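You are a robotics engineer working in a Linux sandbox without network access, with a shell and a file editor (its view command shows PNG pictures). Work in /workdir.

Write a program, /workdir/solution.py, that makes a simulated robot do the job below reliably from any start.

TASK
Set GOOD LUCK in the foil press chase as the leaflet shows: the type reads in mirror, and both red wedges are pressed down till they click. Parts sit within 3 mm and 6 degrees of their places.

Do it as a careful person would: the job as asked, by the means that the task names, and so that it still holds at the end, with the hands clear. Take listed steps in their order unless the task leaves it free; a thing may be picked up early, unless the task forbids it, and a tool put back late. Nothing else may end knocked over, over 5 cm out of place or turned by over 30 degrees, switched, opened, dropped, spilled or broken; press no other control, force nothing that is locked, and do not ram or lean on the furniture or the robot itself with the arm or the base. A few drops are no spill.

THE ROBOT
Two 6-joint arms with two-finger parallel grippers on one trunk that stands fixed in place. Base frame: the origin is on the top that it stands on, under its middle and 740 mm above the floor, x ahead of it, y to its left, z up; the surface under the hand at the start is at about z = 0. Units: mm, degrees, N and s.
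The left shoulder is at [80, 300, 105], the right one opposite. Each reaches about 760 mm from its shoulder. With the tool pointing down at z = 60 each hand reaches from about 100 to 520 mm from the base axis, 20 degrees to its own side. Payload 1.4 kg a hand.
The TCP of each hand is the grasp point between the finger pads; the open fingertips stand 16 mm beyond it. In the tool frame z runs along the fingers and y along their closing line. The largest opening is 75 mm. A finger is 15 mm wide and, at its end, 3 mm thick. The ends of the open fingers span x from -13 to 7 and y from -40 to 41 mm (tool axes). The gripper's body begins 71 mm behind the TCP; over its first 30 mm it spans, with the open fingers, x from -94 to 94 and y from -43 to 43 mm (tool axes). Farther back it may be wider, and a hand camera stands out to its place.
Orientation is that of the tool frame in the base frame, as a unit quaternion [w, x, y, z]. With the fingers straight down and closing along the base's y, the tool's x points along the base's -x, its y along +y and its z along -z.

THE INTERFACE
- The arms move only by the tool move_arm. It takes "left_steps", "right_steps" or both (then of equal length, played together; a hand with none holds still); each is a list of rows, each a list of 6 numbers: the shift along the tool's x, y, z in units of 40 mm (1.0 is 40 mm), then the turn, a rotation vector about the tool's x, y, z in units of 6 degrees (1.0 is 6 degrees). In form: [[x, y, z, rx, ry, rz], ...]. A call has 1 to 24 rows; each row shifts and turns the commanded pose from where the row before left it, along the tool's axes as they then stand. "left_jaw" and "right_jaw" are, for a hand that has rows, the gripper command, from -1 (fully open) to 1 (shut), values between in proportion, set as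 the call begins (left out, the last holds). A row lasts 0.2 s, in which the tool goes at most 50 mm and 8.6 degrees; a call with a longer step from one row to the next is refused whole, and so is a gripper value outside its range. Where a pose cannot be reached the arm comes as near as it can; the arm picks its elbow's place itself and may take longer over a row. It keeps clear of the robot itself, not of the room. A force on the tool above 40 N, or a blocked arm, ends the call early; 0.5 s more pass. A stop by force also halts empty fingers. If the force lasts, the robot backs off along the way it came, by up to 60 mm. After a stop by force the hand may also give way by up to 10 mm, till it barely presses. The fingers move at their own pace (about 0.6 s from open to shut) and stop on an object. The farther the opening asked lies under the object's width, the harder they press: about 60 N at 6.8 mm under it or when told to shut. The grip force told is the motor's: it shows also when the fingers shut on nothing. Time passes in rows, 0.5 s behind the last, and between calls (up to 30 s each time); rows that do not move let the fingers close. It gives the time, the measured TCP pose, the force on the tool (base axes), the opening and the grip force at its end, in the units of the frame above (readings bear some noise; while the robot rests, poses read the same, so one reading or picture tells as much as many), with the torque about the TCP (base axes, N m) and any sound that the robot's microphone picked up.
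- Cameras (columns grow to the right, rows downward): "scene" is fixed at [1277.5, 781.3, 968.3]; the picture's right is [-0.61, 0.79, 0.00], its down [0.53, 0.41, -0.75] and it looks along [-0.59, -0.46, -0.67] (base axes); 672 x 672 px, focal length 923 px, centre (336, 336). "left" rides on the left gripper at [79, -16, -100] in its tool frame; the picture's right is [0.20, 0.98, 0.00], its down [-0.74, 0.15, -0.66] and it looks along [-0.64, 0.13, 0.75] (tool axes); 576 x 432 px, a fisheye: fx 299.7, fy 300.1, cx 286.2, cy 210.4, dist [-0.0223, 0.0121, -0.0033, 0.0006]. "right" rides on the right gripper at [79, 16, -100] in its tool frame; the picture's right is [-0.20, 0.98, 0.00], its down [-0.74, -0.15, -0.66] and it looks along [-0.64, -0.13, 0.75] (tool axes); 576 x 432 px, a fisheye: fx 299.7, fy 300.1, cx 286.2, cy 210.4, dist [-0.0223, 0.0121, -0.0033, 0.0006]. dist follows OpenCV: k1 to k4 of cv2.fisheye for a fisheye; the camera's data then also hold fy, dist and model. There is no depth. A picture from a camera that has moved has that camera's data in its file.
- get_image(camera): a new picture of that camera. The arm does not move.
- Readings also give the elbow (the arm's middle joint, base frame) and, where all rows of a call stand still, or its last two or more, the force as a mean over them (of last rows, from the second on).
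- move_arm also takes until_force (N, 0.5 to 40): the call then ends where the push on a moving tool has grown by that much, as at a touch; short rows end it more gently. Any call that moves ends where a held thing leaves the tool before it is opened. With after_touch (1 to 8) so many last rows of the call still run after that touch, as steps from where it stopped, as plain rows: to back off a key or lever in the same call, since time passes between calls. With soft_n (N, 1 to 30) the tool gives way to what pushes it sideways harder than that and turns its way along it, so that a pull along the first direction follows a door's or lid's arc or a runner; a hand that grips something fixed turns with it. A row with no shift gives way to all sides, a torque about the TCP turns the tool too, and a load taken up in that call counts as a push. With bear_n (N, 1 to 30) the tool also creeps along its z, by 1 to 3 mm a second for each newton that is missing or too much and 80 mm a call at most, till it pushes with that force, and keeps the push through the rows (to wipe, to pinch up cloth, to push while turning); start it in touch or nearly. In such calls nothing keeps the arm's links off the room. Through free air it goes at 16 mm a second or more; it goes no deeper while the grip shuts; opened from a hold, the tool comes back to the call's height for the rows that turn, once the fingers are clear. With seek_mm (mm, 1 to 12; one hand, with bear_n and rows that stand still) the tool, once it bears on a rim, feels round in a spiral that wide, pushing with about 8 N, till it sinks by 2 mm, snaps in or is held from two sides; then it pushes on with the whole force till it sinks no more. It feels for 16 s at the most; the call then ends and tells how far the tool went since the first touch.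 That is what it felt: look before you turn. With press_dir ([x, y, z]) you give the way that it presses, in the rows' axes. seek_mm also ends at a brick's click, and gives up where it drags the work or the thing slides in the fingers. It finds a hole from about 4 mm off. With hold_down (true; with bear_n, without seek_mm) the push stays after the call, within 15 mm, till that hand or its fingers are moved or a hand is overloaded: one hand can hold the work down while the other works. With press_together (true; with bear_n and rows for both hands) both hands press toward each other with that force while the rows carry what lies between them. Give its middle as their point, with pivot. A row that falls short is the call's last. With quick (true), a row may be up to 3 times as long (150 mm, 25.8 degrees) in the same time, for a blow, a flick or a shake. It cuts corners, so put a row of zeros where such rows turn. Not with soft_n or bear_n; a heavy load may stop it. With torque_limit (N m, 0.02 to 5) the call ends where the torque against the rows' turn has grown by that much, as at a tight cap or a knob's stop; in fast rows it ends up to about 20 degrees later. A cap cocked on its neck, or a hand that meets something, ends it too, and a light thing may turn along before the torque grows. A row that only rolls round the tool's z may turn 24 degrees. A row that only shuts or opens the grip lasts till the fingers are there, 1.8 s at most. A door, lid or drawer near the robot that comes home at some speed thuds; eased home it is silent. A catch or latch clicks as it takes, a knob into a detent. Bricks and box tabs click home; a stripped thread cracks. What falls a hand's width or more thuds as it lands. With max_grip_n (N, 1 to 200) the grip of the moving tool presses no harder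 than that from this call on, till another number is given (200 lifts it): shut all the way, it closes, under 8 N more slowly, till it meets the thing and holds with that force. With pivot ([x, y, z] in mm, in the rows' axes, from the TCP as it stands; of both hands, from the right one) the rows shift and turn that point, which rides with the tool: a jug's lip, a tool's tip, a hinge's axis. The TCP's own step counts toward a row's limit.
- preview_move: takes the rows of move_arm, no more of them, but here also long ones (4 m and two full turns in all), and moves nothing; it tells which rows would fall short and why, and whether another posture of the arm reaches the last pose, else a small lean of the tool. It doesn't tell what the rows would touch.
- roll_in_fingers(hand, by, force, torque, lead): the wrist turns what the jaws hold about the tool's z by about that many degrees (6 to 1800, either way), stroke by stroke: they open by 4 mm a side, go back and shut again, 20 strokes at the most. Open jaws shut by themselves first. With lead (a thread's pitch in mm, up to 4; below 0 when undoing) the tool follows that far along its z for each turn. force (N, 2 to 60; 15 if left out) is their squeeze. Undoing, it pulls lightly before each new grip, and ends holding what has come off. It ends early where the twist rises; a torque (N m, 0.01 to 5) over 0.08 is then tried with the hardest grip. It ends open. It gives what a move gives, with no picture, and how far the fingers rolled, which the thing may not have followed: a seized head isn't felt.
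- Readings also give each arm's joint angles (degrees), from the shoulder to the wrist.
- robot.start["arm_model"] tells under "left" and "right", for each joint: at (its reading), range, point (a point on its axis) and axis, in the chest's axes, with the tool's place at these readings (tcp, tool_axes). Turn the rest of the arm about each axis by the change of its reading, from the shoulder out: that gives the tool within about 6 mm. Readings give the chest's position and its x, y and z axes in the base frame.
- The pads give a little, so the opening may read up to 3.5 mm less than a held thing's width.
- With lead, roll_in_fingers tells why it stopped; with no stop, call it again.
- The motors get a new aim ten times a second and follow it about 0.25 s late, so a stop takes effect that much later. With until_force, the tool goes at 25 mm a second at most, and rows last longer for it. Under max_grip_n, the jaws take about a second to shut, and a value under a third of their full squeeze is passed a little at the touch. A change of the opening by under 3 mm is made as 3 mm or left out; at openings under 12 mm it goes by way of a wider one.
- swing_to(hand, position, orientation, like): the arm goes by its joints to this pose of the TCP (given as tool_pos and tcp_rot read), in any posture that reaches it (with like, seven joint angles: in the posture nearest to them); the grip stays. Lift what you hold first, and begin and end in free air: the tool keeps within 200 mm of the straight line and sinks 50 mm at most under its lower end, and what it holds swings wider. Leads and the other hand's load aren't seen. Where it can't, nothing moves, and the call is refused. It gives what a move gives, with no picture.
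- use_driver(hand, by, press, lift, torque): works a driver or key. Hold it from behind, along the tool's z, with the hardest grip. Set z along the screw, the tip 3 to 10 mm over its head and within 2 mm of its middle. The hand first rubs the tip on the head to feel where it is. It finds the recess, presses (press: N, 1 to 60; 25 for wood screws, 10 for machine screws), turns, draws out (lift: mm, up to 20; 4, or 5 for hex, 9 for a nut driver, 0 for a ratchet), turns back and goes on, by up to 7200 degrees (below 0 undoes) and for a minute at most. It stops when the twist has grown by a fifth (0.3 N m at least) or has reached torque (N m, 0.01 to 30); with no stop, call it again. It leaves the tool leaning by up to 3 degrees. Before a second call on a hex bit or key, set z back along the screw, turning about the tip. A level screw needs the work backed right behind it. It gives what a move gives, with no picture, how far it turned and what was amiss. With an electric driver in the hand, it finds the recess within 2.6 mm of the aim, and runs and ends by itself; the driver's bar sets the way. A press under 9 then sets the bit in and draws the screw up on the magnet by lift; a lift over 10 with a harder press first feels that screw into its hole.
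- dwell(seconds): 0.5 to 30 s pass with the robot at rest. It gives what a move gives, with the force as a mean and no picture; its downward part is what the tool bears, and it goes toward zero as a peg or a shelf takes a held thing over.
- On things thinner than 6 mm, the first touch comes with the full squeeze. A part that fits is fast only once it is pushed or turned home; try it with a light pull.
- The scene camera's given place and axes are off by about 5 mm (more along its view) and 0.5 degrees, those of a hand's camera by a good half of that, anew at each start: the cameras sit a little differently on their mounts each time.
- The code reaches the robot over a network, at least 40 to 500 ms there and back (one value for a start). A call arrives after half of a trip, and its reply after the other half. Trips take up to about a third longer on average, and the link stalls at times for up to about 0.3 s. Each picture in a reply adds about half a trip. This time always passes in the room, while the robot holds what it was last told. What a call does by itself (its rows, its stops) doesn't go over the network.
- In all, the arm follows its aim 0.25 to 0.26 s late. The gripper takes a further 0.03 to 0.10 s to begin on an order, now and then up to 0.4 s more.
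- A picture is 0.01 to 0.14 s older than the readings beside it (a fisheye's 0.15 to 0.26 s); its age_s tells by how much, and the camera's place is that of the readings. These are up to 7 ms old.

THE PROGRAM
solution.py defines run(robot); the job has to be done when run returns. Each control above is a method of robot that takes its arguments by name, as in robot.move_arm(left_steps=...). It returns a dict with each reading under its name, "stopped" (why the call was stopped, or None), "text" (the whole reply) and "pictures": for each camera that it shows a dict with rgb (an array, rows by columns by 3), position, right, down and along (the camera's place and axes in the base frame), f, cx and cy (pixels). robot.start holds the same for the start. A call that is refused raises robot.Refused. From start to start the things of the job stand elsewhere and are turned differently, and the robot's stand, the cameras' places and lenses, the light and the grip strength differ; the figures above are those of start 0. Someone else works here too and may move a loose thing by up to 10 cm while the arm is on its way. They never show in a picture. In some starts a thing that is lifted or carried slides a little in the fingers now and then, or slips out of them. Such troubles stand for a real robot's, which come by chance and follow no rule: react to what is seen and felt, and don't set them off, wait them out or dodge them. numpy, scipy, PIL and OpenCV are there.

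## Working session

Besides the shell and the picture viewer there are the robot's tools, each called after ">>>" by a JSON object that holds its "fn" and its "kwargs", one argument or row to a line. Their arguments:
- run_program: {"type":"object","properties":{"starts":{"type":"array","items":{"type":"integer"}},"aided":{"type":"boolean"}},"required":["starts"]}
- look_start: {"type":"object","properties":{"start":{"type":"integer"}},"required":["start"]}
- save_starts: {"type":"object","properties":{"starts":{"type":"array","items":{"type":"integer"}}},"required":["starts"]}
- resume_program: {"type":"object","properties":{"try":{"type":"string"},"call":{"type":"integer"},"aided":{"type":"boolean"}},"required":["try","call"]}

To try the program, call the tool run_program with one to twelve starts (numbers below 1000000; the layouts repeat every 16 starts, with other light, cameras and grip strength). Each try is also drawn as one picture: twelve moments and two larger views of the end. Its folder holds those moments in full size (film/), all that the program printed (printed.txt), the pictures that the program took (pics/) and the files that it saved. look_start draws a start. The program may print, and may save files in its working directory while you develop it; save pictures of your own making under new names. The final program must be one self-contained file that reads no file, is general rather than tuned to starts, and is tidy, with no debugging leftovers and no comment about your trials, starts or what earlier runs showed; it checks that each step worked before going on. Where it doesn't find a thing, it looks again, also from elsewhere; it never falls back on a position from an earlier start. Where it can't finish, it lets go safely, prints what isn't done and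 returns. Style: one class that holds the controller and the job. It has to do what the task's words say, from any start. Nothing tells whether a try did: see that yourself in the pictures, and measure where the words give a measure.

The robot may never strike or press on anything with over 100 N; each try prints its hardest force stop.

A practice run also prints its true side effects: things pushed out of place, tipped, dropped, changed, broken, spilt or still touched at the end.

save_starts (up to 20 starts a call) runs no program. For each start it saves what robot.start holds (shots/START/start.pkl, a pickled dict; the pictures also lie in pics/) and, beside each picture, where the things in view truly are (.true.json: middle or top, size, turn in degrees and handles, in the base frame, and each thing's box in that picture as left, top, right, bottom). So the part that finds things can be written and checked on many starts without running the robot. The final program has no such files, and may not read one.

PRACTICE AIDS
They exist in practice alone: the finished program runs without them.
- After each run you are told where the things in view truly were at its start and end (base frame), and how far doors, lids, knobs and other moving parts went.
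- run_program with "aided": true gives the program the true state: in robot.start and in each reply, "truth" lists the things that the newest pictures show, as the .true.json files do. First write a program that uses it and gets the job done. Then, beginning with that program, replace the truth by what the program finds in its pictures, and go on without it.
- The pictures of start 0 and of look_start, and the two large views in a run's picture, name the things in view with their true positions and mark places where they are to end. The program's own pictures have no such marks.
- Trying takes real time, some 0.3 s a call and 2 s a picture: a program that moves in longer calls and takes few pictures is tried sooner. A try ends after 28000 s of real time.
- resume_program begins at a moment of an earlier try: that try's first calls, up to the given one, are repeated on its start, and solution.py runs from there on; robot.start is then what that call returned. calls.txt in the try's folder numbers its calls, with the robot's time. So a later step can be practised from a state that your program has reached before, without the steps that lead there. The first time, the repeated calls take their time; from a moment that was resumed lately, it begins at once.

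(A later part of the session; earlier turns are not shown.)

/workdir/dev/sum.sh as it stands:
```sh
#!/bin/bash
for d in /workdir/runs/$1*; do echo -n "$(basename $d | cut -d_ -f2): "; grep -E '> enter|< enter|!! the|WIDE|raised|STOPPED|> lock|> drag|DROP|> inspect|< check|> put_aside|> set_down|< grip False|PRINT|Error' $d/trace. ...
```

>>> {"fn": "run_program", "kwargs": {
  "starts": [112,113,114,115,116,117,118,119,120,123,125,127]
}}

```text
start 112: the program ran to its end; ended at 1093 s after 652 calls; force stops 0; side effects: none; picture: runs/040_start112/film.png
truly, at the start (base frame, mm): line spacing bar middle [796.0, 248.0, 5.0], turned -29.0 degrees; end spacer middle [299.0, 209.0, 10.0], turned 18.0 degrees; letter g type block middle [501.0, 42.0, 12.0], turned -46.0 degrees; letter o type block middle [703.0, 166.0, 12.0], turned -119.0 degrees; letter o type block middle [338.0, -5.0, 12.0], turned -145.0 degrees; letter d type block middle [445.0, 78.0, 12.0], turned 150.0 degrees; end spacer middle [220.0, 56.0, 10.0], turned 100.0 degrees; letter l type block middle [490.0, 345.0, 12.0], turned -11.0 degrees; letter c type block middle [551.0, 95.0, 12.0], turned -80.0 degrees; letter k type block middle [652.0, 7.0, 12.0], turned -165.0 degrees; locking wedge middle [175.0, 189.0, 7.0], turned -71.0 degrees; locking wedge middle [350.0, 264.0, 7.0], turned 55.0 degrees; leaflet middle [479.0, -148.0, 133.0], turned 180.0 degrees; letter t type block middle [230.0, 140.0, 12.0], turned 176.0 degrees; letter e type block middle [610.0, 200.0, 12.0], turned 180.0 degrees; leaflet middle [450.0, -571.0, 133.0], turned 0.0 degrees
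truly, at the end (base frame, mm): line spacing bar middle [450.0, 165.0, 11.0], turned 0.0 degrees; end spacer middle [398.0, 187.0, 16.0], turned 0.0 degrees; letter g type block middle [415.0, 143.0, 18.0], turned 180.0 degrees; letter o type block middle [460.0, 143.0, 18.0], turned 0.0 degrees; letter o type block middle [437.0, 143.0, 18.0], turned 180.0 degrees; letter d type block middle [482.0, 143.0, 18.0], turned 180.0 degrees; end spacer middle [398.0, 143.0, 16.0], turned 180.0 degrees; letter l type block middle [413.0, 187.0, 18.0], turned -180.0 degrees; letter u type block middle [435.0, 187.0, 18.0], turned -180.0 degrees; letter c type block middle [457.0, 187.0, 18.0], turned -180.0 degrees; letter k type block middle [481.0, 187.0, 18.0], turned -180.0 degrees; locking wedge middle [501.0, 187.0, 17.0], turned -180.0 degrees; locking wedge middle [501.0, 143.0, 17.0], turned 180.0 degrees; letter t type block middle [230.0, 140.0, 12.0], turned 176.0 degrees; leaflet middle [479.0, -148.0, 133.0], turned 180.0 degrees; leaflet middle [450.0, -571.0, 133.0], turned 0.0 degrees
GOOD LUCK is set, and both wedges have clicked.

start 113: the program ran to its end; ended at 837 s after 488 calls; force stops 0; side effects: none; picture: runs/040_start113/film.png
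truly, at the start (base frame, mm): line spacing bar middle [338.0, 232.0, 5.0], turned -6.0 degrees; end spacer middle [340.0, -314.0, 10.0], turned 30.0 degrees; letter g type block middle [129.0, 378.0, 12.0], turned 61.0 degrees; letter o type block middle [312.0, 132.0, 12.0], turned 108.0 degrees; letter o type block middle [137.0, 110.0, 12.0], turned 176.0 degrees; letter d type block middle [387.0, -148.0, 12.0], turned -97.0 degrees; end spacer middle [349.0, 5.0, 10.0], turned 83.0 degrees; letter l type block middle [138.0, 173.0, 12.0], turned -34.0 degrees; letter u type block middle [108.0, -31.0, 12.0], turned -105.0 degrees; letter c type block middle [304.0, 385.0, 12.0], turned 88.0 degrees; letter k type block middle [264.0, 137.0, 12.0], turned -112.0 degrees; locking wedge middle [316.0, -144.0, 7.0], turned -35.0 degrees; locking wedge middle [352.0, 75.0, 7.0], turned 108.0 degrees; letter t type block middle [260.0, -220.0, 12.0], turned -94.0 degrees; letter e type block middle [200.0, 160.0, 12.0], turned -90.0 degrees; leaflet middle [557.0, -31.0, 133.0], turned -97.0 degrees
truly, at the end (base frame, mm): line spacing bar middle [235.0, 0.0, 11.0], turned -90.0 degrees; end spacer middle [213.0, -52.0, 16.0], turned 90.0 degrees; letter g type block middle [257.0, -35.0, 18.0], turned -90.0 degrees; letter o type block middle [257.0, -13.0, 18.0], turned 90.0 degrees; letter o type block middle [257.0, 10.0, 18.0], turned -90.0 degrees; letter d type block middle [257.0, 32.0, 18.0], turned -90.0 degrees; end spacer middle [257.0, -52.0, 16.0], turned 90.0 degrees; letter l type block middle [213.0, -37.0, 18.0], turned -90.0 degrees; letter u type block middle [213.0, -15.0, 18.0], turned -90.0 degrees; letter c type block middle [213.0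, 7.0, 18.0], turned -90.0 degrees; letter k type block middle [213.0, 31.0, 18.0], turned -90.0 degrees; locking wedge middle [213.0, 51.0, 17.0], turned 90.0 degrees; locking wedge middle [257.0, 51.0, 17.0], turned 90.0 degrees; letter t type block middle [260.0, -220.0, 12.0], turned -94.0 degrees; letter e type block middle [200.0, 160.0, 12.0], turned -90.0 degrees; leaflet middle [557.0, -31.0, 133.0], turned -97.0 degrees
GOOD LUCK is set, and both wedges have clicked.

start 114: the program ran to its end; ended at 812 s after 527 calls; force stops 0; side effects: none; picture: runs/040_start114/film.png
truly, at the start (base frame, mm): line spacing bar middle [153.0, 199.0, 5.0], turned 23.0 degrees; end spacer middle [143.0, -279.0, 10.0], turned -128.0 degrees; letter g type block middle [384.0, 130.0, 12.0], turned 94.0 degrees; letter o type block middle [202.0, 130.0, 12.0], turned -171.0 degrees; letter o type block middle [149.0, 82.0, 12.0], turned -154.0 degrees; letter d type block middle [192.0, -320.0, 12.0], turned -116.0 degrees; end spacer middle [150.0, -17.0, 10.0], turned -30.0 degrees; letter l type block middle [346.0, 175.0, 12.0], turned -51.0 degrees; letter u type block middle [228.0, -121.0, 12.0], turned 82.0 degrees; letter c type block middle [420.0, 1.0, 12.0], turned 31.0 degrees; letter k type block middle [234.0, 343.0, 12.0], turned -16.0 degrees; locking wedge middle [411.0, -81.0, 7.0], turned 122.0 degrees; locking wedge middle [408.0, -288.0, 7.0], turned 159.0 degrees; letter t type block middle [310.0, -220.0, 12.0], turned -94.0 degrees; letter e type block middle [250.0, 160.0, 12.0], turned -90.0 degrees; leaflet middle [589.0, -33.0, 133.0], turned -85.0 degrees
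truly, at the end (base frame, mm): line spacing bar middle [285.0, 0.0, 11.0], turned -90.0 degrees; end spacer middle [263.0, -52.0, 16.0], turned -90.0 degrees; letter g type block middle [307.0, -35.0, 18.0], turned -90.0 degrees; letter o type block middle [307.0, -13.0, 18.0], turned -90.0 degrees; letter o type block middle [307.0, 10.0, 18.0], turned -90.0 degrees; letter d type block middle [307.0, 32.0, 18.0], turned -90.0 degrees; end spacer middle [307.0, -52.0, 16.0], turned 90.0 degrees; letter l type block middle [263.0, -37.0, 18.0], turned -90.0 degrees; letter u type block middle [263.0, -15.0, 18.0], turned -90.0 degrees; letter c type block middle [263.0, 7.0, 18.0], turned -90.0 degrees; letter k type block middle [263.0, 31.0, 18.0], turned -90.0 degrees; locking wedge middle [307.0, 51.0, 17.0], turned 90.0 degrees; locking wedge middle [263.0, 51.0, 17.0], turned -90.0 degrees; letter t type block middle [310.0, -220.0, 12.0], turned -94.0 degrees; letter e type block middle [250.0, 160.0, 12.0], turned -90.0 degrees; leaflet middle [589.0, -33.0, 133.0], turned -85.0 degrees
GOOD LUCK is set, and both wedges have clicked.

start 115: the program ran to its end; ended at 1227 s after 584 calls; force stops 0; side effects: none; picture: runs/040_start115/film.png
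truly, at the start (base frame, mm): line spacing bar middle [204.0, 118.0, 5.0], turned -29.0 degrees; end spacer middle [449.0, -510.0, 10.0], turned 30.0 degrees; letter g type block middle [308.0, -87.0, 12.0], turned 57.0 degrees; letter o type block middle [112.0, -30.0, 12.0], turned -150.0 degrees; letter o type block middle [466.0, -347.0, 12.0], turned -165.0 degrees; letter d type block middle [619.0, -521.0, 12.0], turned -119.0 degrees; end spacer middle [460.0, -158.0, 10.0], turned -2.0 degrees; letter l type block middle [162.0, -111.0, 12.0], turned 34.0 degrees; letter u type block middle [555.0, -245.0, 12.0], turned -148.0 degrees; letter c type block middle [497.0, -187.0, 12.0], turned -74.0 degrees; letter k type block middle [352.0, -57.0, 12.0], turned 169.0 degrees; locking wedge middle [707.0, -346.0, 7.0], turned 90.0 degrees; locking wedge middle [473.0, -560.0, 7.0], turned -27.0 degrees; letter t type block middle [516.0, -361.0, 12.0], turned -49.0 degrees; letter e type block middle [205.0, -134.0, 12.0], turned -45.0 degrees; leaflet middle [518.0, 58.0, 133.0], turned -50.0 degrees
truly, at the end (base frame, mm): line spacing bar middle [343.0, -222.0, 11.0], turned -45.0 degrees; end spacer middle [364.0, -276.0, 16.0], turned -45.0 degrees; letter g type block middle [384.0, -232.0, 18.0], turned -45.0 degrees; letter o type block middle [351.0, -200.0, 18.0], turned 135.0 degrees; letter o type block middle [367.0, -216.0, 18.0], turned 135.0 degrees; letter d type block middle [336.0, -184.0, 18.0], turned -45.0 degrees; end spacer middle [396.0, -244.0, 16.0], turned -45.0 degrees; letter l type block middle [353.0, -264.0, 18.0], turned -45.0 degrees; letter u type block middle [338.0, -249.0, 18.0], turned -45.0 degrees; letter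 c type block middle [322.0, -233.0, 18.0], turned -45.0 degrees; letter k type block middle [305.0, -217.0, 18.0], turned -45.0 degrees; locking wedge middle [291.0, -202.0, 17.0], turned -45.0 degrees; locking wedge middle [322.0, -171.0, 17.0], turned -45.0 degrees; letter e type block middle [205.0, -134.0, 12.0], turned -45.0 degrees; letter t type block middle [516.0, -361.0, 12.0], turned -49.0 degrees; leaflet middle [518.0, 58.0, 133.0], turned -50.0 degrees
GOOD LUCK is set, and both wedges have clicked.

start 116: the program ran to its end; ended at 934 s after 580 calls; force stops 0; side effects: none; picture: runs/040_start116/film.png
truly, at the start (base frame, mm): line spacing bar middle [396.0, 107.0, 5.0], turned -113.0 degrees; end spacer middle [396.0, -4.0, 10.0], turned 131.0 degrees; letter g type block middle [275.0, 236.0, 12.0], turned 126.0 degrees; letter o type block middle [159.0, 38.0, 12.0], turned -68.0 degrees; letter o type block middle [408.0, -172.0, 12.0], turned -121.0 degrees; letter d type block middle [199.0, 179.0, 12.0], turned -172.0 degrees; end spacer middle [329.0, -351.0, 10.0], turned -62.0 degrees; letter l type block middle [412.0, 341.0, 12.0], turned -129.0 degrees; letter u type block middle [75.0, -100.0, 12.0], turned 82.0 degrees; letter c type block middle [227.0, 390.0, 12.0], turned 118.0 degrees; letter k type block middle [358.0, 283.0, 12.0], turned 129.0 degrees; locking wedge middle [382.0, -255.0, 7.0], turned -71.0 degrees; locking wedge middle [470.0, -304.0, 7.0], turned -70.0 degrees; letter t type block middle [310.0, -220.0, 12.0], turned -94.0 degrees; letter e type block middle [250.0, 160.0, 12.0], turned -90.0 degrees; leaflet middle [584.0, 68.0, 133.0], turned -98.0 degrees
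truly, at the end (base frame, mm): line spacing bar middle [285.0, 0.0, 11.0], turned -90.0 degrees; end spacer middle [307.0, -52.0, 16.0], turned -90.0 degrees; letter g type block middle [307.0, -35.0, 18.0], turned -90.0 degrees; letter o type block middle [307.0, -13.0, 18.0], turned -90.0 degrees; letter o type block middle [307.0, 10.0, 18.0], turned -90.0 degrees; letter d type block middle [307.0, 32.0, 18.0], turned -90.0 degrees; end spacer middle [263.0, -52.0, 16.0], turned 90.0 degrees; letter l type block middle [263.0, -37.0, 18.0], turned -90.0 degrees; letter u type block middle [263.0, -15.0, 18.0], turned -90.0 degrees; letter c type block middle [263.0, 7.0, 18.0], turned -90.0 degrees; letter k type block middle [263.0, 31.0, 18.0], turned -90.0 degrees; locking wedge middle [263.0, 51.0, 17.0], turned 90.0 degrees; locking wedge middle [307.0, 51.0, 17.0], turned -90.0 degrees; letter t type block middle [310.0, -220.0, 12.0], turned -94.0 degrees; letter e type block middle [250.0, 160.0, 12.0], turned -90.0 degrees; leaflet middle [584.0, 68.0, 133.0], turned -98.0 degrees
GOOD LUCK is set, and both wedges have clicked.

start 117: the program ran to its end; ended at 942 s after 540 calls; force stops 0; side effects: none; picture: runs/040_start117/film.png
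truly, at the start (base frame, mm): line spacing bar middle [435.0, 276.0, 5.0], turned -69.0 degrees; end spacer middle [461.0, -74.0, 10.0], turned 178.0 degrees; letter g type block middle [332.0, 164.0, 12.0], turned -175.0 degrees; letter o type block middle [432.0, 89.0, 12.0], turned -143.0 degrees; letter o type block middle [428.0, 19.0, 12.0], turned -8.0 degrees; letter d type block middle [450.0, 152.0, 12.0], turned 134.0 degrees; end spacer middle [323.0, -114.0, 10.0], turned 35.0 degrees; letter l type block middle [130.0, 30.0, 12.0], turned -72.0 degrees; letter u type block middle [180.0, -312.0, 12.0], turned -125.0 degrees; letter c type block middle [343.0, 306.0, 12.0], turned -61.0 degrees; letter k type block middle [208.0, 275.0, 12.0], turned 107.0 degrees; locking wedge middle [383.0, 105.0, 7.0], turned 79.0 degrees; locking wedge middle [376.0, 16.0, 7.0], turned 32.0 degrees; letter t type block middle [310.0, -170.0, 12.0], turned -94.0 degrees; letter e type block middle [250.0, 210.0, 12.0], turned -90.0 degrees; leaflet middle [605.0, 23.0, 133.0], turned -97.0 degrees
truly, at the end (base frame, mm): line spacing bar middle [285.0, 50.0, 11.0], turned -90.0 degrees; end spacer middle [263.0, -2.0, 16.0], turned 90.0 degrees; letter g type block middle [307.0, 15.0, 18.0], turned -90.0 degrees; letter o type block middle [307.0, 37.0, 18.0], turned 90.0 degrees; letter o type block middle [307.0, 60.0, 18.0], turned 90.0 degrees; letter d type block middle [307.0, 82.0, 18.0], turned -90.0 degrees; end spacer middle [307.0, -3.0, 16.0], turned 90.0 degrees; letter l type block middle [263.0, 13.0, 18.0], turned -90.0 degrees; letter u type block middle [263.0, 35.0, 18.0], turned -90.0 degrees; letter c type block middle [263.0, 57.0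, 18.0], turned -90.0 degrees; letter k type block middle [263.0, 81.0, 18.0], turned -90.0 degrees; locking wedge middle [263.0, 101.0, 17.0], turned 90.0 degrees; locking wedge middle [307.0, 101.0, 17.0], turned 90.0 degrees; letter e type block middle [250.0, 210.0, 12.0], turned -90.0 degrees; letter t type block middle [310.0, -170.0, 12.0], turned -94.0 degrees
GOOD LUCK is set, and both wedges have clicked.

start 118: the program ran to its end; ended at 798 s after 504 calls; force stops 0; side effects: none; picture: runs/040_start118/film.png
truly, at the start (base frame, mm): line spacing bar middle [126.0, -69.0, 5.0], turned 91.0 degrees; end spacer middle [373.0, -320.0, 10.0], turned -36.0 degrees; letter g type block middle [330.0, -336.0, 12.0], turned 103.0 degrees; letter o type block middle [300.0, 166.0, 12.0], turned -97.0 degrees; letter d type block middle [261.0, -463.0, 12.0], turned 83.0 degrees; letter l type block middle [391.0, -147.0, 12.0], turned -136.0 degrees; letter u type block middle [442.0, -254.0, 12.0], turned -41.0 degrees; letter c type block middle [138.0, 68.0, 12.0], turned 83.0 degrees; letter k type block middle [204.0, -37.0, 12.0], turned 148.0 degrees; locking wedge middle [426.0, -374.0, 7.0], turned 112.0 degrees; locking wedge middle [199.0, -548.0, 7.0], turned 119.0 degrees; letter t type block middle [310.0, -420.0, 12.0], turned -94.0 degrees; leaflet middle [611.0, -250.0, 133.0], turned -78.0 degrees
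truly, at the end (base frame, mm): line spacing bar middle [285.0, -200.0, 11.0], turned 90.0 degrees; end spacer middle [307.0, -252.0, 16.0], turned -90.0 degrees; letter g type block middle [307.0, -235.0, 18.0], turned -90.0 degrees; letter o type block middle [307.0, -190.0, 18.0], turned -90.0 degrees; letter o type block middle [307.0, -213.0, 18.0], turned -90.0 degrees; letter d type block middle [307.0, -168.0, 18.0], turned -90.0 degrees; end spacer middle [263.0, -252.0, 16.0], turned -90.0 degrees; letter l type block middle [263.0, -237.0, 18.0], turned -90.0 degrees; letter u type block middle [263.0, -215.0, 18.0], turned -90.0 degrees; letter c type block middle [263.0, -193.0, 18.0], turned -90.0 degrees; letter k type block middle [263.0, -169.0, 18.0], turned -90.0 degrees; locking wedge middle [307.0, -149.0, 17.0], turned 90.0 degrees; locking wedge middle [263.0, -149.0, 17.0], turned 90.0 degrees; letter t type block middle [310.0, -420.0, 12.0], turned -94.0 degrees; letter e type block middle [250.0, -40.0, 12.0], turned -90.0 degrees; leaflet middle [611.0, -250.0, 133.0], turned -78.0 degrees
GOOD LUCK is set, and both wedges have clicked.

start 119: the program ran to its end; ended at 1032 s after 582 calls; force stops 0; side effects: none; picture: runs/040_start119/film.png
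truly, at the start (base frame, mm): line spacing bar middle [424.0, 496.0, 5.0], turned -135.0 degrees; end spacer middle [414.0, -17.0, 10.0], turned 5.0 degrees; letter g type block middle [154.0, 171.0, 12.0], turned -42.0 degrees; letter o type block middle [412.0, 124.0, 12.0], turned -165.0 degrees; letter d type block middle [335.0, -30.0, 12.0], turned -80.0 degrees; end spacer middle [243.0, -208.0, 10.0], turned 147.0 degrees; letter l type block middle [418.0, 245.0, 12.0], turned 2.0 degrees; letter u type block middle [165.0, -199.0, 12.0], turned 5.0 degrees; letter c type block middle [361.0, 242.0, 12.0], turned 175.0 degrees; letter k type block middle [284.0, 392.0, 12.0], turned 56.0 degrees; locking wedge middle [423.0, 58.0, 7.0], turned 58.0 degrees; locking wedge middle [408.0, 191.0, 7.0], turned 66.0 degrees; letter e type block middle [250.0, 260.0, 12.0], turned -90.0 degrees; letter t type block middle [310.0, -120.0, 12.0], turned -94.0 degrees; leaflet middle [572.0, 133.0, 133.0], turned -93.0 degrees
truly, at the end (base frame, mm): line spacing bar middle [285.0, 100.0, 11.0], turned 90.0 degrees; end spacer middle [307.0, 48.0, 16.0], turned 90.0 degrees; letter g type block middle [307.0, 65.0, 18.0], turned -90.0 degrees; letter o type block middle [307.0, 87.0, 18.0], turned 90.0 degrees; letter o type block middle [307.0, 110.0, 18.0], turned 90.0 degrees; letter d type block middle [307.0, 132.0, 18.0], turned -90.0 degrees; end spacer middle [263.0, 48.0, 16.0], turned -90.0 degrees; letter l type block middle [263.0, 63.0, 18.0], turned -90.0 degrees; letter u type block middle [263.0, 85.0, 18.0], turned -90.0 degrees; letter c type block middle [263.0, 107.0, 18.0], turned -90.0 degrees; letter k type block middle [263.0, 131.0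, 18.0], turned -90.0 degrees; locking wedge middle [307.0, 151.0, 17.0], turned 90.0 degrees; locking wedge middle [263.0, 151.0, 17.0], turned -90.0 degrees; letter e type block middle [250.0, 260.0, 12.0], turned -90.0 degrees; letter t type block middle [310.0, -120.0, 12.0], turned -94.0 degrees; leaflet middle [572.0, 133.0, 133.0], turned -93.0 degrees
GOOD LUCK is set, and both wedges have clicked.

start 120: the program ran to its end; ended at 1044 s after 506 calls; force stops 0; side effects: none; picture: runs/040_start120/film.png
truly, at the start (base frame, mm): line spacing bar middle [126.0, 181.0, 5.0], turned 173.0 degrees; end spacer middle [305.0, -271.0, 10.0], turned 123.0 degrees; letter g type block middle [384.0, -1.0, 12.0], turned -71.0 degrees; letter o type block middle [420.0, 396.0, 12.0], turned 61.0 degrees; letter o type block middle [375.0, 163.0, 12.0], turned -89.0 degrees; letter d type block middle [179.0, 101.0, 12.0], turned 161.0 degrees; end spacer middle [109.0, -169.0, 10.0], turned -147.0 degrees; letter l type block middle [223.0, 355.0, 12.0], turned 104.0 degrees; letter u type block middle [310.0, -89.0, 12.0], turned 169.0 degrees; letter c type block middle [365.0, 388.0, 12.0], turned 105.0 degrees; letter k type block middle [354.0, 260.0, 12.0], turned 20.0 degrees; locking wedge middle [174.0, -180.0, 7.0], turned -24.0 degrees; locking wedge middle [400.0, -119.0, 7.0], turned 19.0 degrees; letter t type block middle [310.0, -170.0, 12.0], turned -94.0 degrees; letter e type block middle [250.0, 210.0, 12.0], turned -90.0 degrees; leaflet middle [610.0, 58.0, 133.0], turned -90.0 degrees
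truly, at the end (base frame, mm): line spacing bar middle [285.0, 50.0, 11.0], turned 90.0 degrees; end spacer middle [307.0, -2.0, 16.0], turned -90.0 degrees; letter g type block middle [307.0, 15.0, 18.0], turned -90.0 degrees; letter o type block middle [307.0, 60.0, 18.0], turned -90.0 degrees; letter o type block middle [307.0, 37.0, 18.0], turned -90.0 degrees; letter d type block middle [307.0, 82.0, 18.0], turned -90.0 degrees; end spacer middle [263.0, -2.0, 16.0], turned -90.0 degrees; letter l type block middle [263.0, 13.0, 18.0], turned -90.0 degrees; letter u type block middle [263.0, 35.0, 18.0], turned -90.0 degrees; letter c type block middle [263.0, 57.0, 18.0], turned -90.0 degrees; letter k type block middle [263.0, 81.0, 18.0], turned -91.0 degrees; locking wedge middle [263.0, 101.0, 17.0], turned -90.0 degrees; locking wedge middle [307.0, 101.0, 17.0], turned -90.0 degrees; letter e type block middle [250.0, 210.0, 12.0], turned -90.0 degrees; letter t type block middle [310.0, -170.0, 12.0], turned -94.0 degrees; leaflet middle [610.0, 58.0, 133.0], turned -90.0 degrees
GOOD LUCK is set, and both wedges have clicked.

start 123: the program ran to its end; ended at 832 s after 537 calls; force stops 0; side effects: none; picture: runs/040_start123/film.png
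truly, at the start (base frame, mm): line spacing bar middle [178.0, -62.0, 5.0], turned -174.0 degrees; end spacer middle [466.0, -27.0, 10.0], turned -71.0 degrees; letter g type block middle [194.0, -144.0, 12.0], turned -107.0 degrees; letter o type block middle [390.0, -17.0, 12.0], turned -51.0 degrees; letter o type block middle [337.0, -9.0, 12.0], turned -87.0 degrees; letter d type block middle [611.0, -202.0, 12.0], turned -56.0 degrees; end spacer middle [665.0, -62.0, 10.0], turned -62.0 degrees; letter l type block middle [302.0, -203.0, 12.0], turned 14.0 degrees; letter u type block middle [480.0, -264.0, 12.0], turned 45.0 degrees; letter c type block middle [165.0, 1.0, 12.0], turned -120.0 degrees; letter k type block middle [415.0, -266.0, 12.0], turned 82.0 degrees; locking wedge middle [541.0, -19.0, 7.0], turned 99.0 degrees; locking wedge middle [560.0, -119.0, 7.0], turned -54.0 degrees; leaflet middle [472.0, 169.0, 133.0], turned 8.0 degrees; letter e type block middle [240.0, -150.0, 12.0], turned 0.0 degrees; letter t type block middle [620.0, -90.0, 12.0], turned -4.0 degrees
truly, at the end (base frame, mm): line spacing bar middle [400.0, -115.0, 11.0], turned 180.0 degrees; end spacer middle [452.0, -93.0, 16.0], turned 180.0 degrees; letter g type block middle [435.0, -93.0, 18.0], turned 0.0 degrees; letter o type block middle [413.0, -93.0, 18.0], turned 180.0 degrees; letter o type block middle [390.0, -93.0, 18.0], turned 180.0 degrees; letter d type block middle [368.0, -93.0, 18.0], turned 0.0 degrees; end spacer middle [452.0, -137.0, 16.0], turned 0.0 degrees; letter l type block middle [437.0, -137.0, 18.0], turned 0.0 degrees; letter u type block middle [415.0, -137.0, 18.0], turned 0.0 degrees; letter c type block middle [393.0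, -137.0, 18.0], turned 0.0 degrees; letter k type block middle [369.0, -137.0, 18.0], turned 0.0 degrees; locking wedge middle [349.0, -137.0, 17.0], turned -180.0 degrees; locking wedge middle [349.0, -93.0, 17.0], turned -179.0 degrees; letter e type block middle [240.0, -150.0, 12.0], turned 0.0 degrees; leaflet middle [472.0, 169.0, 133.0], turned 8.0 degrees; leaflet middle [400.0, 621.0, 133.0], turned -180.0 degrees
GOOD LUCK is set, and both wedges have clicked.

start 125: the program ran to its end; ended at 1029 s after 560 calls; force stops 0; side effects: none; picture: runs/040_start125/film.png
truly, at the start (base frame, mm): line spacing bar middle [589.0, 315.0, 5.0], turned -9.0 degrees; end spacer middle [309.0, 220.0, 10.0], turned 20.0 degrees; letter g type block middle [514.0, 72.0, 12.0], turned 160.0 degrees; letter o type block middle [449.0, 331.0, 12.0], turned -107.0 degrees; letter o type block middle [471.0, 287.0, 12.0], turned 73.0 degrees; letter d type block middle [230.0, 323.0, 12.0], turned 87.0 degrees; end spacer middle [307.0, 115.0, 10.0], turned 172.0 degrees; letter l type block middle [659.0, 187.0, 12.0], turned 104.0 degrees; letter u type block middle [65.0, 123.0, 12.0], turned -174.0 degrees; letter c type block middle [753.0, 182.0, 12.0], turned 179.0 degrees; letter k type block middle [711.0, 153.0, 12.0], turned 99.0 degrees; locking wedge middle [113.0, 43.0, 7.0], turned 131.0 degrees; locking wedge middle [137.0, 183.0, 7.0], turned -154.0 degrees; leaflet middle [440.0, -133.0, 133.0], turned 171.0 degrees; letter t type block middle [230.0, 140.0, 12.0], turned 176.0 degrees; letter e type block middle [610.0, 200.0, 12.0], turned 180.0 degrees
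truly, at the end (base frame, mm): line spacing bar middle [450.0, 165.0, 11.0], turned 0.0 degrees; end spacer middle [398.0, 187.0, 16.0], turned 0.0 degrees; letter g type block middle [415.0, 143.0, 18.0], turned 180.0 degrees; letter o type block middle [460.0, 143.0, 18.0], turned -180.0 degrees; letter o type block middle [437.0, 143.0, 18.0], turned 180.0 degrees; letter d type block middle [482.0, 143.0, 18.0], turned 180.0 degrees; end spacer middle [398.0, 143.0, 16.0], turned 180.0 degrees; letter l type block middle [413.0, 187.0, 18.0], turned -180.0 degrees; letter u type block middle [435.0, 187.0, 18.0], turned -180.0 degrees; letter c type block middle [457.0, 187.0, 18.0], turned -180.0 degrees; letter k type block middle [481.0, 187.0, 18.0], turned -180.0 degrees; locking wedge middle [501.0, 143.0, 17.0], turned 0.0 degrees; locking wedge middle [501.0, 187.0, 17.0], turned 0.0 degrees; letter t type block middle [230.0, 140.0, 12.0], turned 176.0 degrees; leaflet middle [440.0, -133.0, 133.0], turned 171.0 degrees; leaflet middle [450.0, -571.0, 133.0], turned 0.0 degrees
GOOD LUCK is set, and both wedges have clicked.

start 127: the program ran to its end; ended at 999 s after 594 calls; force stops 0; side effects: none; picture: runs/040_start127/film.png
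truly, at the start (base frame, mm): line spacing bar middle [115.0, 16.0, 5.0], turned 54.0 degrees; end spacer middle [279.0, -355.0, 10.0], turned -145.0 degrees; letter g type block middle [412.0, 287.0, 12.0], turned -77.0 degrees; letter o type block middle [393.0, -88.0, 12.0], turned -145.0 degrees; letter o type block middle [394.0, 216.0, 12.0], turned -173.0 degrees; letter d type block middle [280.0, -165.0, 12.0], turned 86.0 degrees; end spacer middle [351.0, -273.0, 10.0], turned 1.0 degrees; letter l type block middle [434.0, 103.0, 12.0], turned 174.0 degrees; letter u type block middle [487.0, -214.0, 12.0], turned 141.0 degrees; letter c type block middle [359.0, -9.0, 12.0], turned 8.0 degrees; letter k type block middle [108.0, 131.0, 12.0], turned -48.0 degrees; locking wedge middle [439.0, -11.0, 7.0], turned -115.0 degrees; locking wedge middle [313.0, 148.0, 7.0], turned -155.0 degrees; letter t type block middle [310.0, -220.0, 12.0], turned -94.0 degrees; letter e type block middle [250.0, 160.0, 12.0], turned -90.0 degrees; leaflet middle [577.0, 70.0, 133.0], turned -89.0 degrees
truly, at the end (base frame, mm): line spacing bar middle [285.0, 0.0, 11.0], turned 90.0 degrees; end spacer middle [263.0, -52.0, 16.0], turned -90.0 degrees; letter g type block middle [307.0, -35.0, 18.0], turned -90.0 degrees; letter o type block middle [307.0, -13.0, 18.0], turned -90.0 degrees; letter o type block middle [307.0, 10.0, 18.0], turned 90.0 degrees; letter d type block middle [307.0, 32.0, 18.0], turned -90.0 degrees; end spacer middle [307.0, -52.0, 16.0], turned 90.0 degrees; letter l type block middle [263.0, -37.0, 18.0], turned -90.0 degrees; letter u type block middle [263.0, -15.0, 18.0], turned -90.0 degrees; letter c type block middle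 [263.0, 7.0, 18.0], turned -90.0 degrees; letter k type block middle [263.0, 31.0, 18.0], turned -90.0 degrees; locking wedge middle [263.0, 51.0, 17.0], turned 90.0 degrees; locking wedge middle [307.0, 51.0, 17.0], turned 90.0 degrees; letter t type block middle [310.0, -220.0, 12.0], turned -94.0 degrees; letter e type block middle [250.0, 160.0, 12.0], turned -90.0 degrees; leaflet middle [577.0, 70.0, 133.0], turned -89.0 degrees
GOOD LUCK is set, and both wedges have clicked.
```

```bash
cd /workdir; W=520 dev/sum.sh 040 | grep .; ls runs/040_start112 | head -20
```

```text
start112: (drag)(drag). bar+ spacer+ spacer+. G+ O+i(224 nogrip)(drag)i(236 nogrip)(drag)i(257 nogrip).[WIDE O] O+ D+. L+ U+. C+[456 grip: out of reach]. K+ check=True. wedge+.[579 grip: no free way][580 grip: no free way].. wedge+ check=True OK
start113:  bar+ spacer+ spacer+. G+ O+ O+ D+ L+ U+ C+ K+ check=True. wedge+.. wedge+ check=True OK
start114:  bar+ spacer+. spacer+(124 nogrip). G+ O+ O+ D+ L+. U+ C+ K+ check=True.. wedge+.. wedge+ check=True OK
start115:  bar+ spacer+ spacer+ G+ O+ O+. D+ L+. U+[339 SLIP C]i.i. C+ K+ check=True. wedge+.. wedge+ check=True OK
start116:  bar+ spacer+ spacer+. G+ O+ O+(216 nogrip). D+. L+. U+ C+. K+ check=True. wedge+.. wedge+ check=True OK
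start117:  bar+ spacer+. spacer+.[155 SLIP G][155 insert: the G slipped out of the fingers] G+ O+ O+. D+ L+ U+ C+ K+ check=True. wedge+.. wedge+ check=True OK
start118:  bar+(drag) spacer+. spacer+ G+ O+ O+ D+ L+ U+ C+ K+ check=True.. wedge+.. wedge+ check=True OK
start119:  bar+ spacer+.(105 nogrip).. spacer+ G+ O+ O+ D+ L+. U+. C+ K+ check=True. wedge+.. wedge+ check=True OK
start120:  bar[46 enter: out of reach][46 insert: out of reach](aside). bar+ spacer+ spacer+ G+ O+ O+ D+ L+[283 SLIP U][283 insert: the U slipped out of the fingers] U+ C+ K+ check=True.[WIDE wedge] wedge+.. wedge+ check=True OK
start123:  bar+ spacer+. spacer+. G+ O+ O+. D+ L+ U+. C+ K+ check=True(385 nogrip).. wedge+.. wedge+ check=True OK
start125:  bar+ spacer+ spacer+ G+ O+ O+ D+. L+ U+(drag)i(293 nogrip)(drag)i(316 nogrip). C+. K+ check=True.. wedge+.. wedge+ check=True OK
start127:  bar+ spacer+ spacer+ G+ O+[157 SLIP O][157 insert: the O slipped out of the fingers]i.i[208 SLIP O]i.i. O+ D+. L+ U+ C+ K+ check=True.. wedge+.. wedge+ check=True OK
calls.txt
ck
dbg
film
film.png
log.pkl
looks.pkl
pics
printed.txt
solution.py
trace.txt
```

View /workdir/runs/040_start116/film.png

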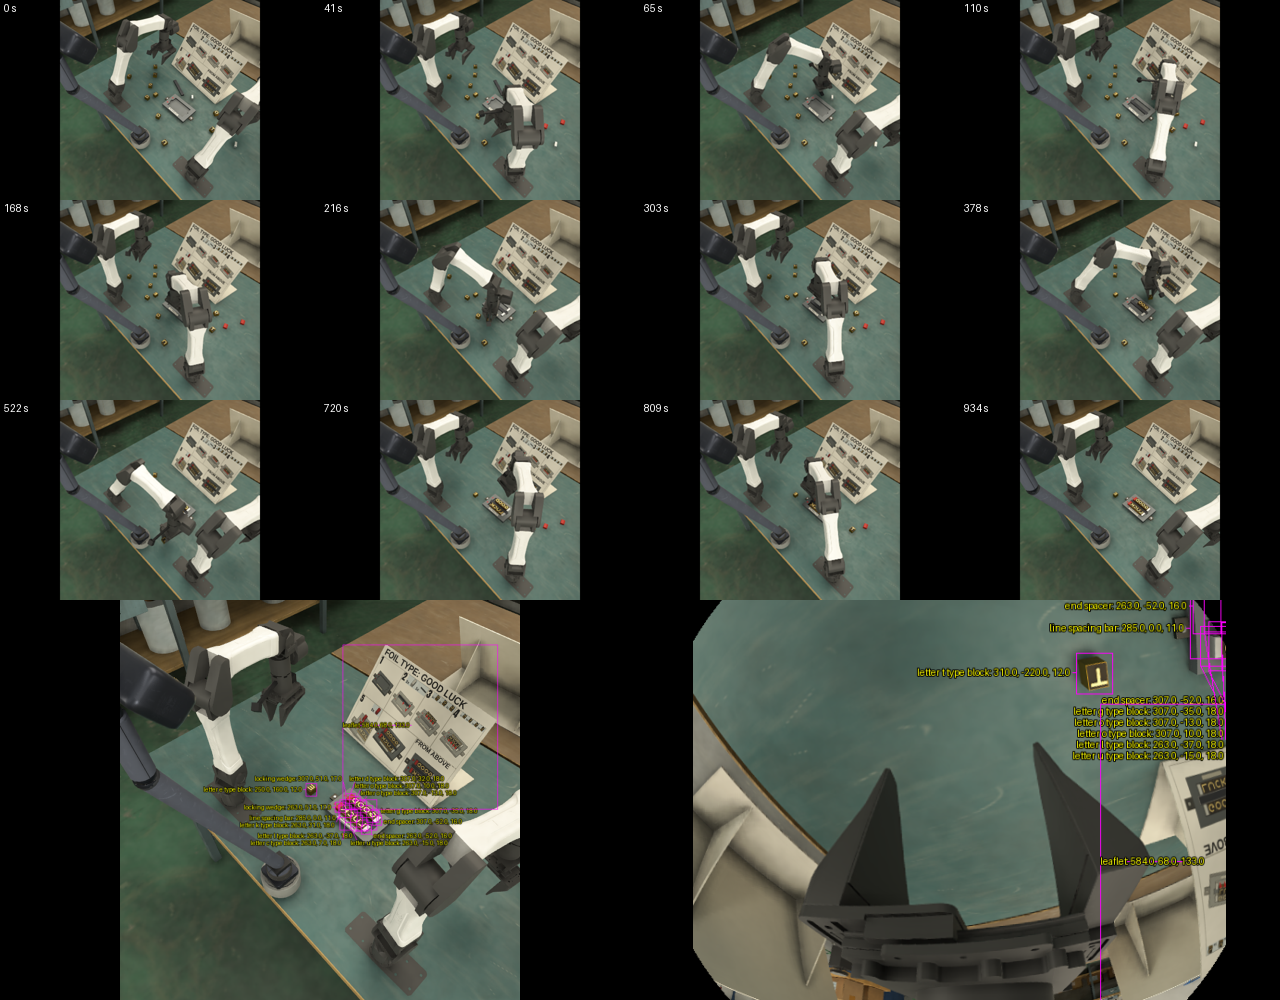

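```bash
cd /workdir && ls && wc -l src/*.py && cat dev/build.py && cat src/a_geom.py
```

```text
dev
pics
runs
shots
solution.py
src
start0
    87 src/a_geom.py
   149 src/b_arm.py
   364 src/c_shapes.py
   192 src/d_vision.py
   185 src/d_vision2.py
   306 src/e_state.py
   180 src/f_motion.py
   135 src/g_plan.py
   326 src/g_plan2.py
   173 src/h_job.py
  2097 total
"""build.py [final] | [exp=FILE] [ck=RUN/ck/N.bin]"""
import sys,glob,base64,os
a=dict(x.split('=') if '=' in x else (x,1) for x in sys.argv[1:])
s=''.join(open(f).read() for f in sorted(glob.glob('/workdir/src/[a-z]_*.py')))
if 'final' not in a:
    s+=open('/workdir/dev/harness.py').read()
    if 'exp' in a: s+='\n\n'+open(a['exp']).read()
    if 'ck' in a: s+=f"\nSTATE={base64.b64encode(open(a['ck'],'rb').read())!r}\nSTATE_CALL={int(os.path.basename(a['ck'])[:-4])}\n"
    else: s+='\nSTATE=None\n'
open('/workdir/solution.py','w').write(s);compile(s,'solution.py','exec');print(len(s.splitlines()),'lines')
"""Sets GOOD LUCK in the foil press chase.

Lengths are in mm and angles in degrees; a pose is a 4 x 4 matrix. The chase's frame lies on the
table under its middle, x towards the spacers' end and y away from the label. A part's frame lies
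in the middle of its foot, with the axes that it has when it sits in the chase.
"""
import re
from contextlib import suppress
from functools import cache
from itertools import product
from types import SimpleNamespace as Record

import cv2
import numpy as np
from scipy.sparse import csr_matrix
from scipy.sparse.csgraph import dijkstra
from scipy.spatial import ConvexHull
from scipy.spatial.transform import Rotation

# ---------------------------------------------------------------- poses

X, Y, Z = np.eye(3)


def shift(x=0.0, y=0.0, z=0.0):
    pose = np.eye(4)
    pose[:3, 3] = x, y, z
    return pose


def twist(vector):
    """The pose of a shift (first three numbers) and a rotation vector (last three)."""
    pose = shift(*vector[:3])
    pose[:3, :3] = cv2.Rodrigues(np.radians(np.asarray(vector[3:], float)))[0]
    return pose


def untwist(pose):
    return np.r_[pose[:3, 3], Rotation.from_matrix(pose[:3, :3]).as_rotvec(degrees=True)]


def turn(axis, angle):
    return twist(np.r_[0, 0, 0, axis * angle])


def euler(axes, angles):
    """The poses of one or many sets of Euler angles."""
    poses = np.tile(np.eye(4), angles.shape[:-1] + (1, 1))
    poses[..., :3, :3] = Rotation.from_euler(axes, angles, degrees=True).as_matrix()
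    return poses


def invert(pose):
    back = np.eye(4)
    back[:3, :3] = pose[:3, :3].T
    back[:3, 3] = -pose[:3, :3].T @ pose[:3, 3]
    return back


def carry(pose, points):
    return np.asarray(points, float) @ pose[:3, :3].T + pose[:3, 3]


def about(point, pose):
    """The motion `pose`, made about `point` instead of the origin."""
    return shift(*point) @ pose @ shift(*-np.asarray(point, float))


def unit(vectors):
    return vectors / (np.linalg.norm(vectors, axis=-1, keepdims=True) + 1e-12)


def heading(vector):
    return np.degrees(np.arctan2(vector[1], vector[0]))


def gap(first, second):
    """Distance and angle between two poses."""
    step = untwist(invert(first) @ second)
    return np.linalg.norm(step[:3]), np.linalg.norm(step[3:])


def slopes(function, at, step=1e-3):
    """Value and Jacobian of a function."""
    value = function(at)
    return value, np.stack([(function(at + step * way) - value) / step for way in np.eye(len(at))], -1)
```

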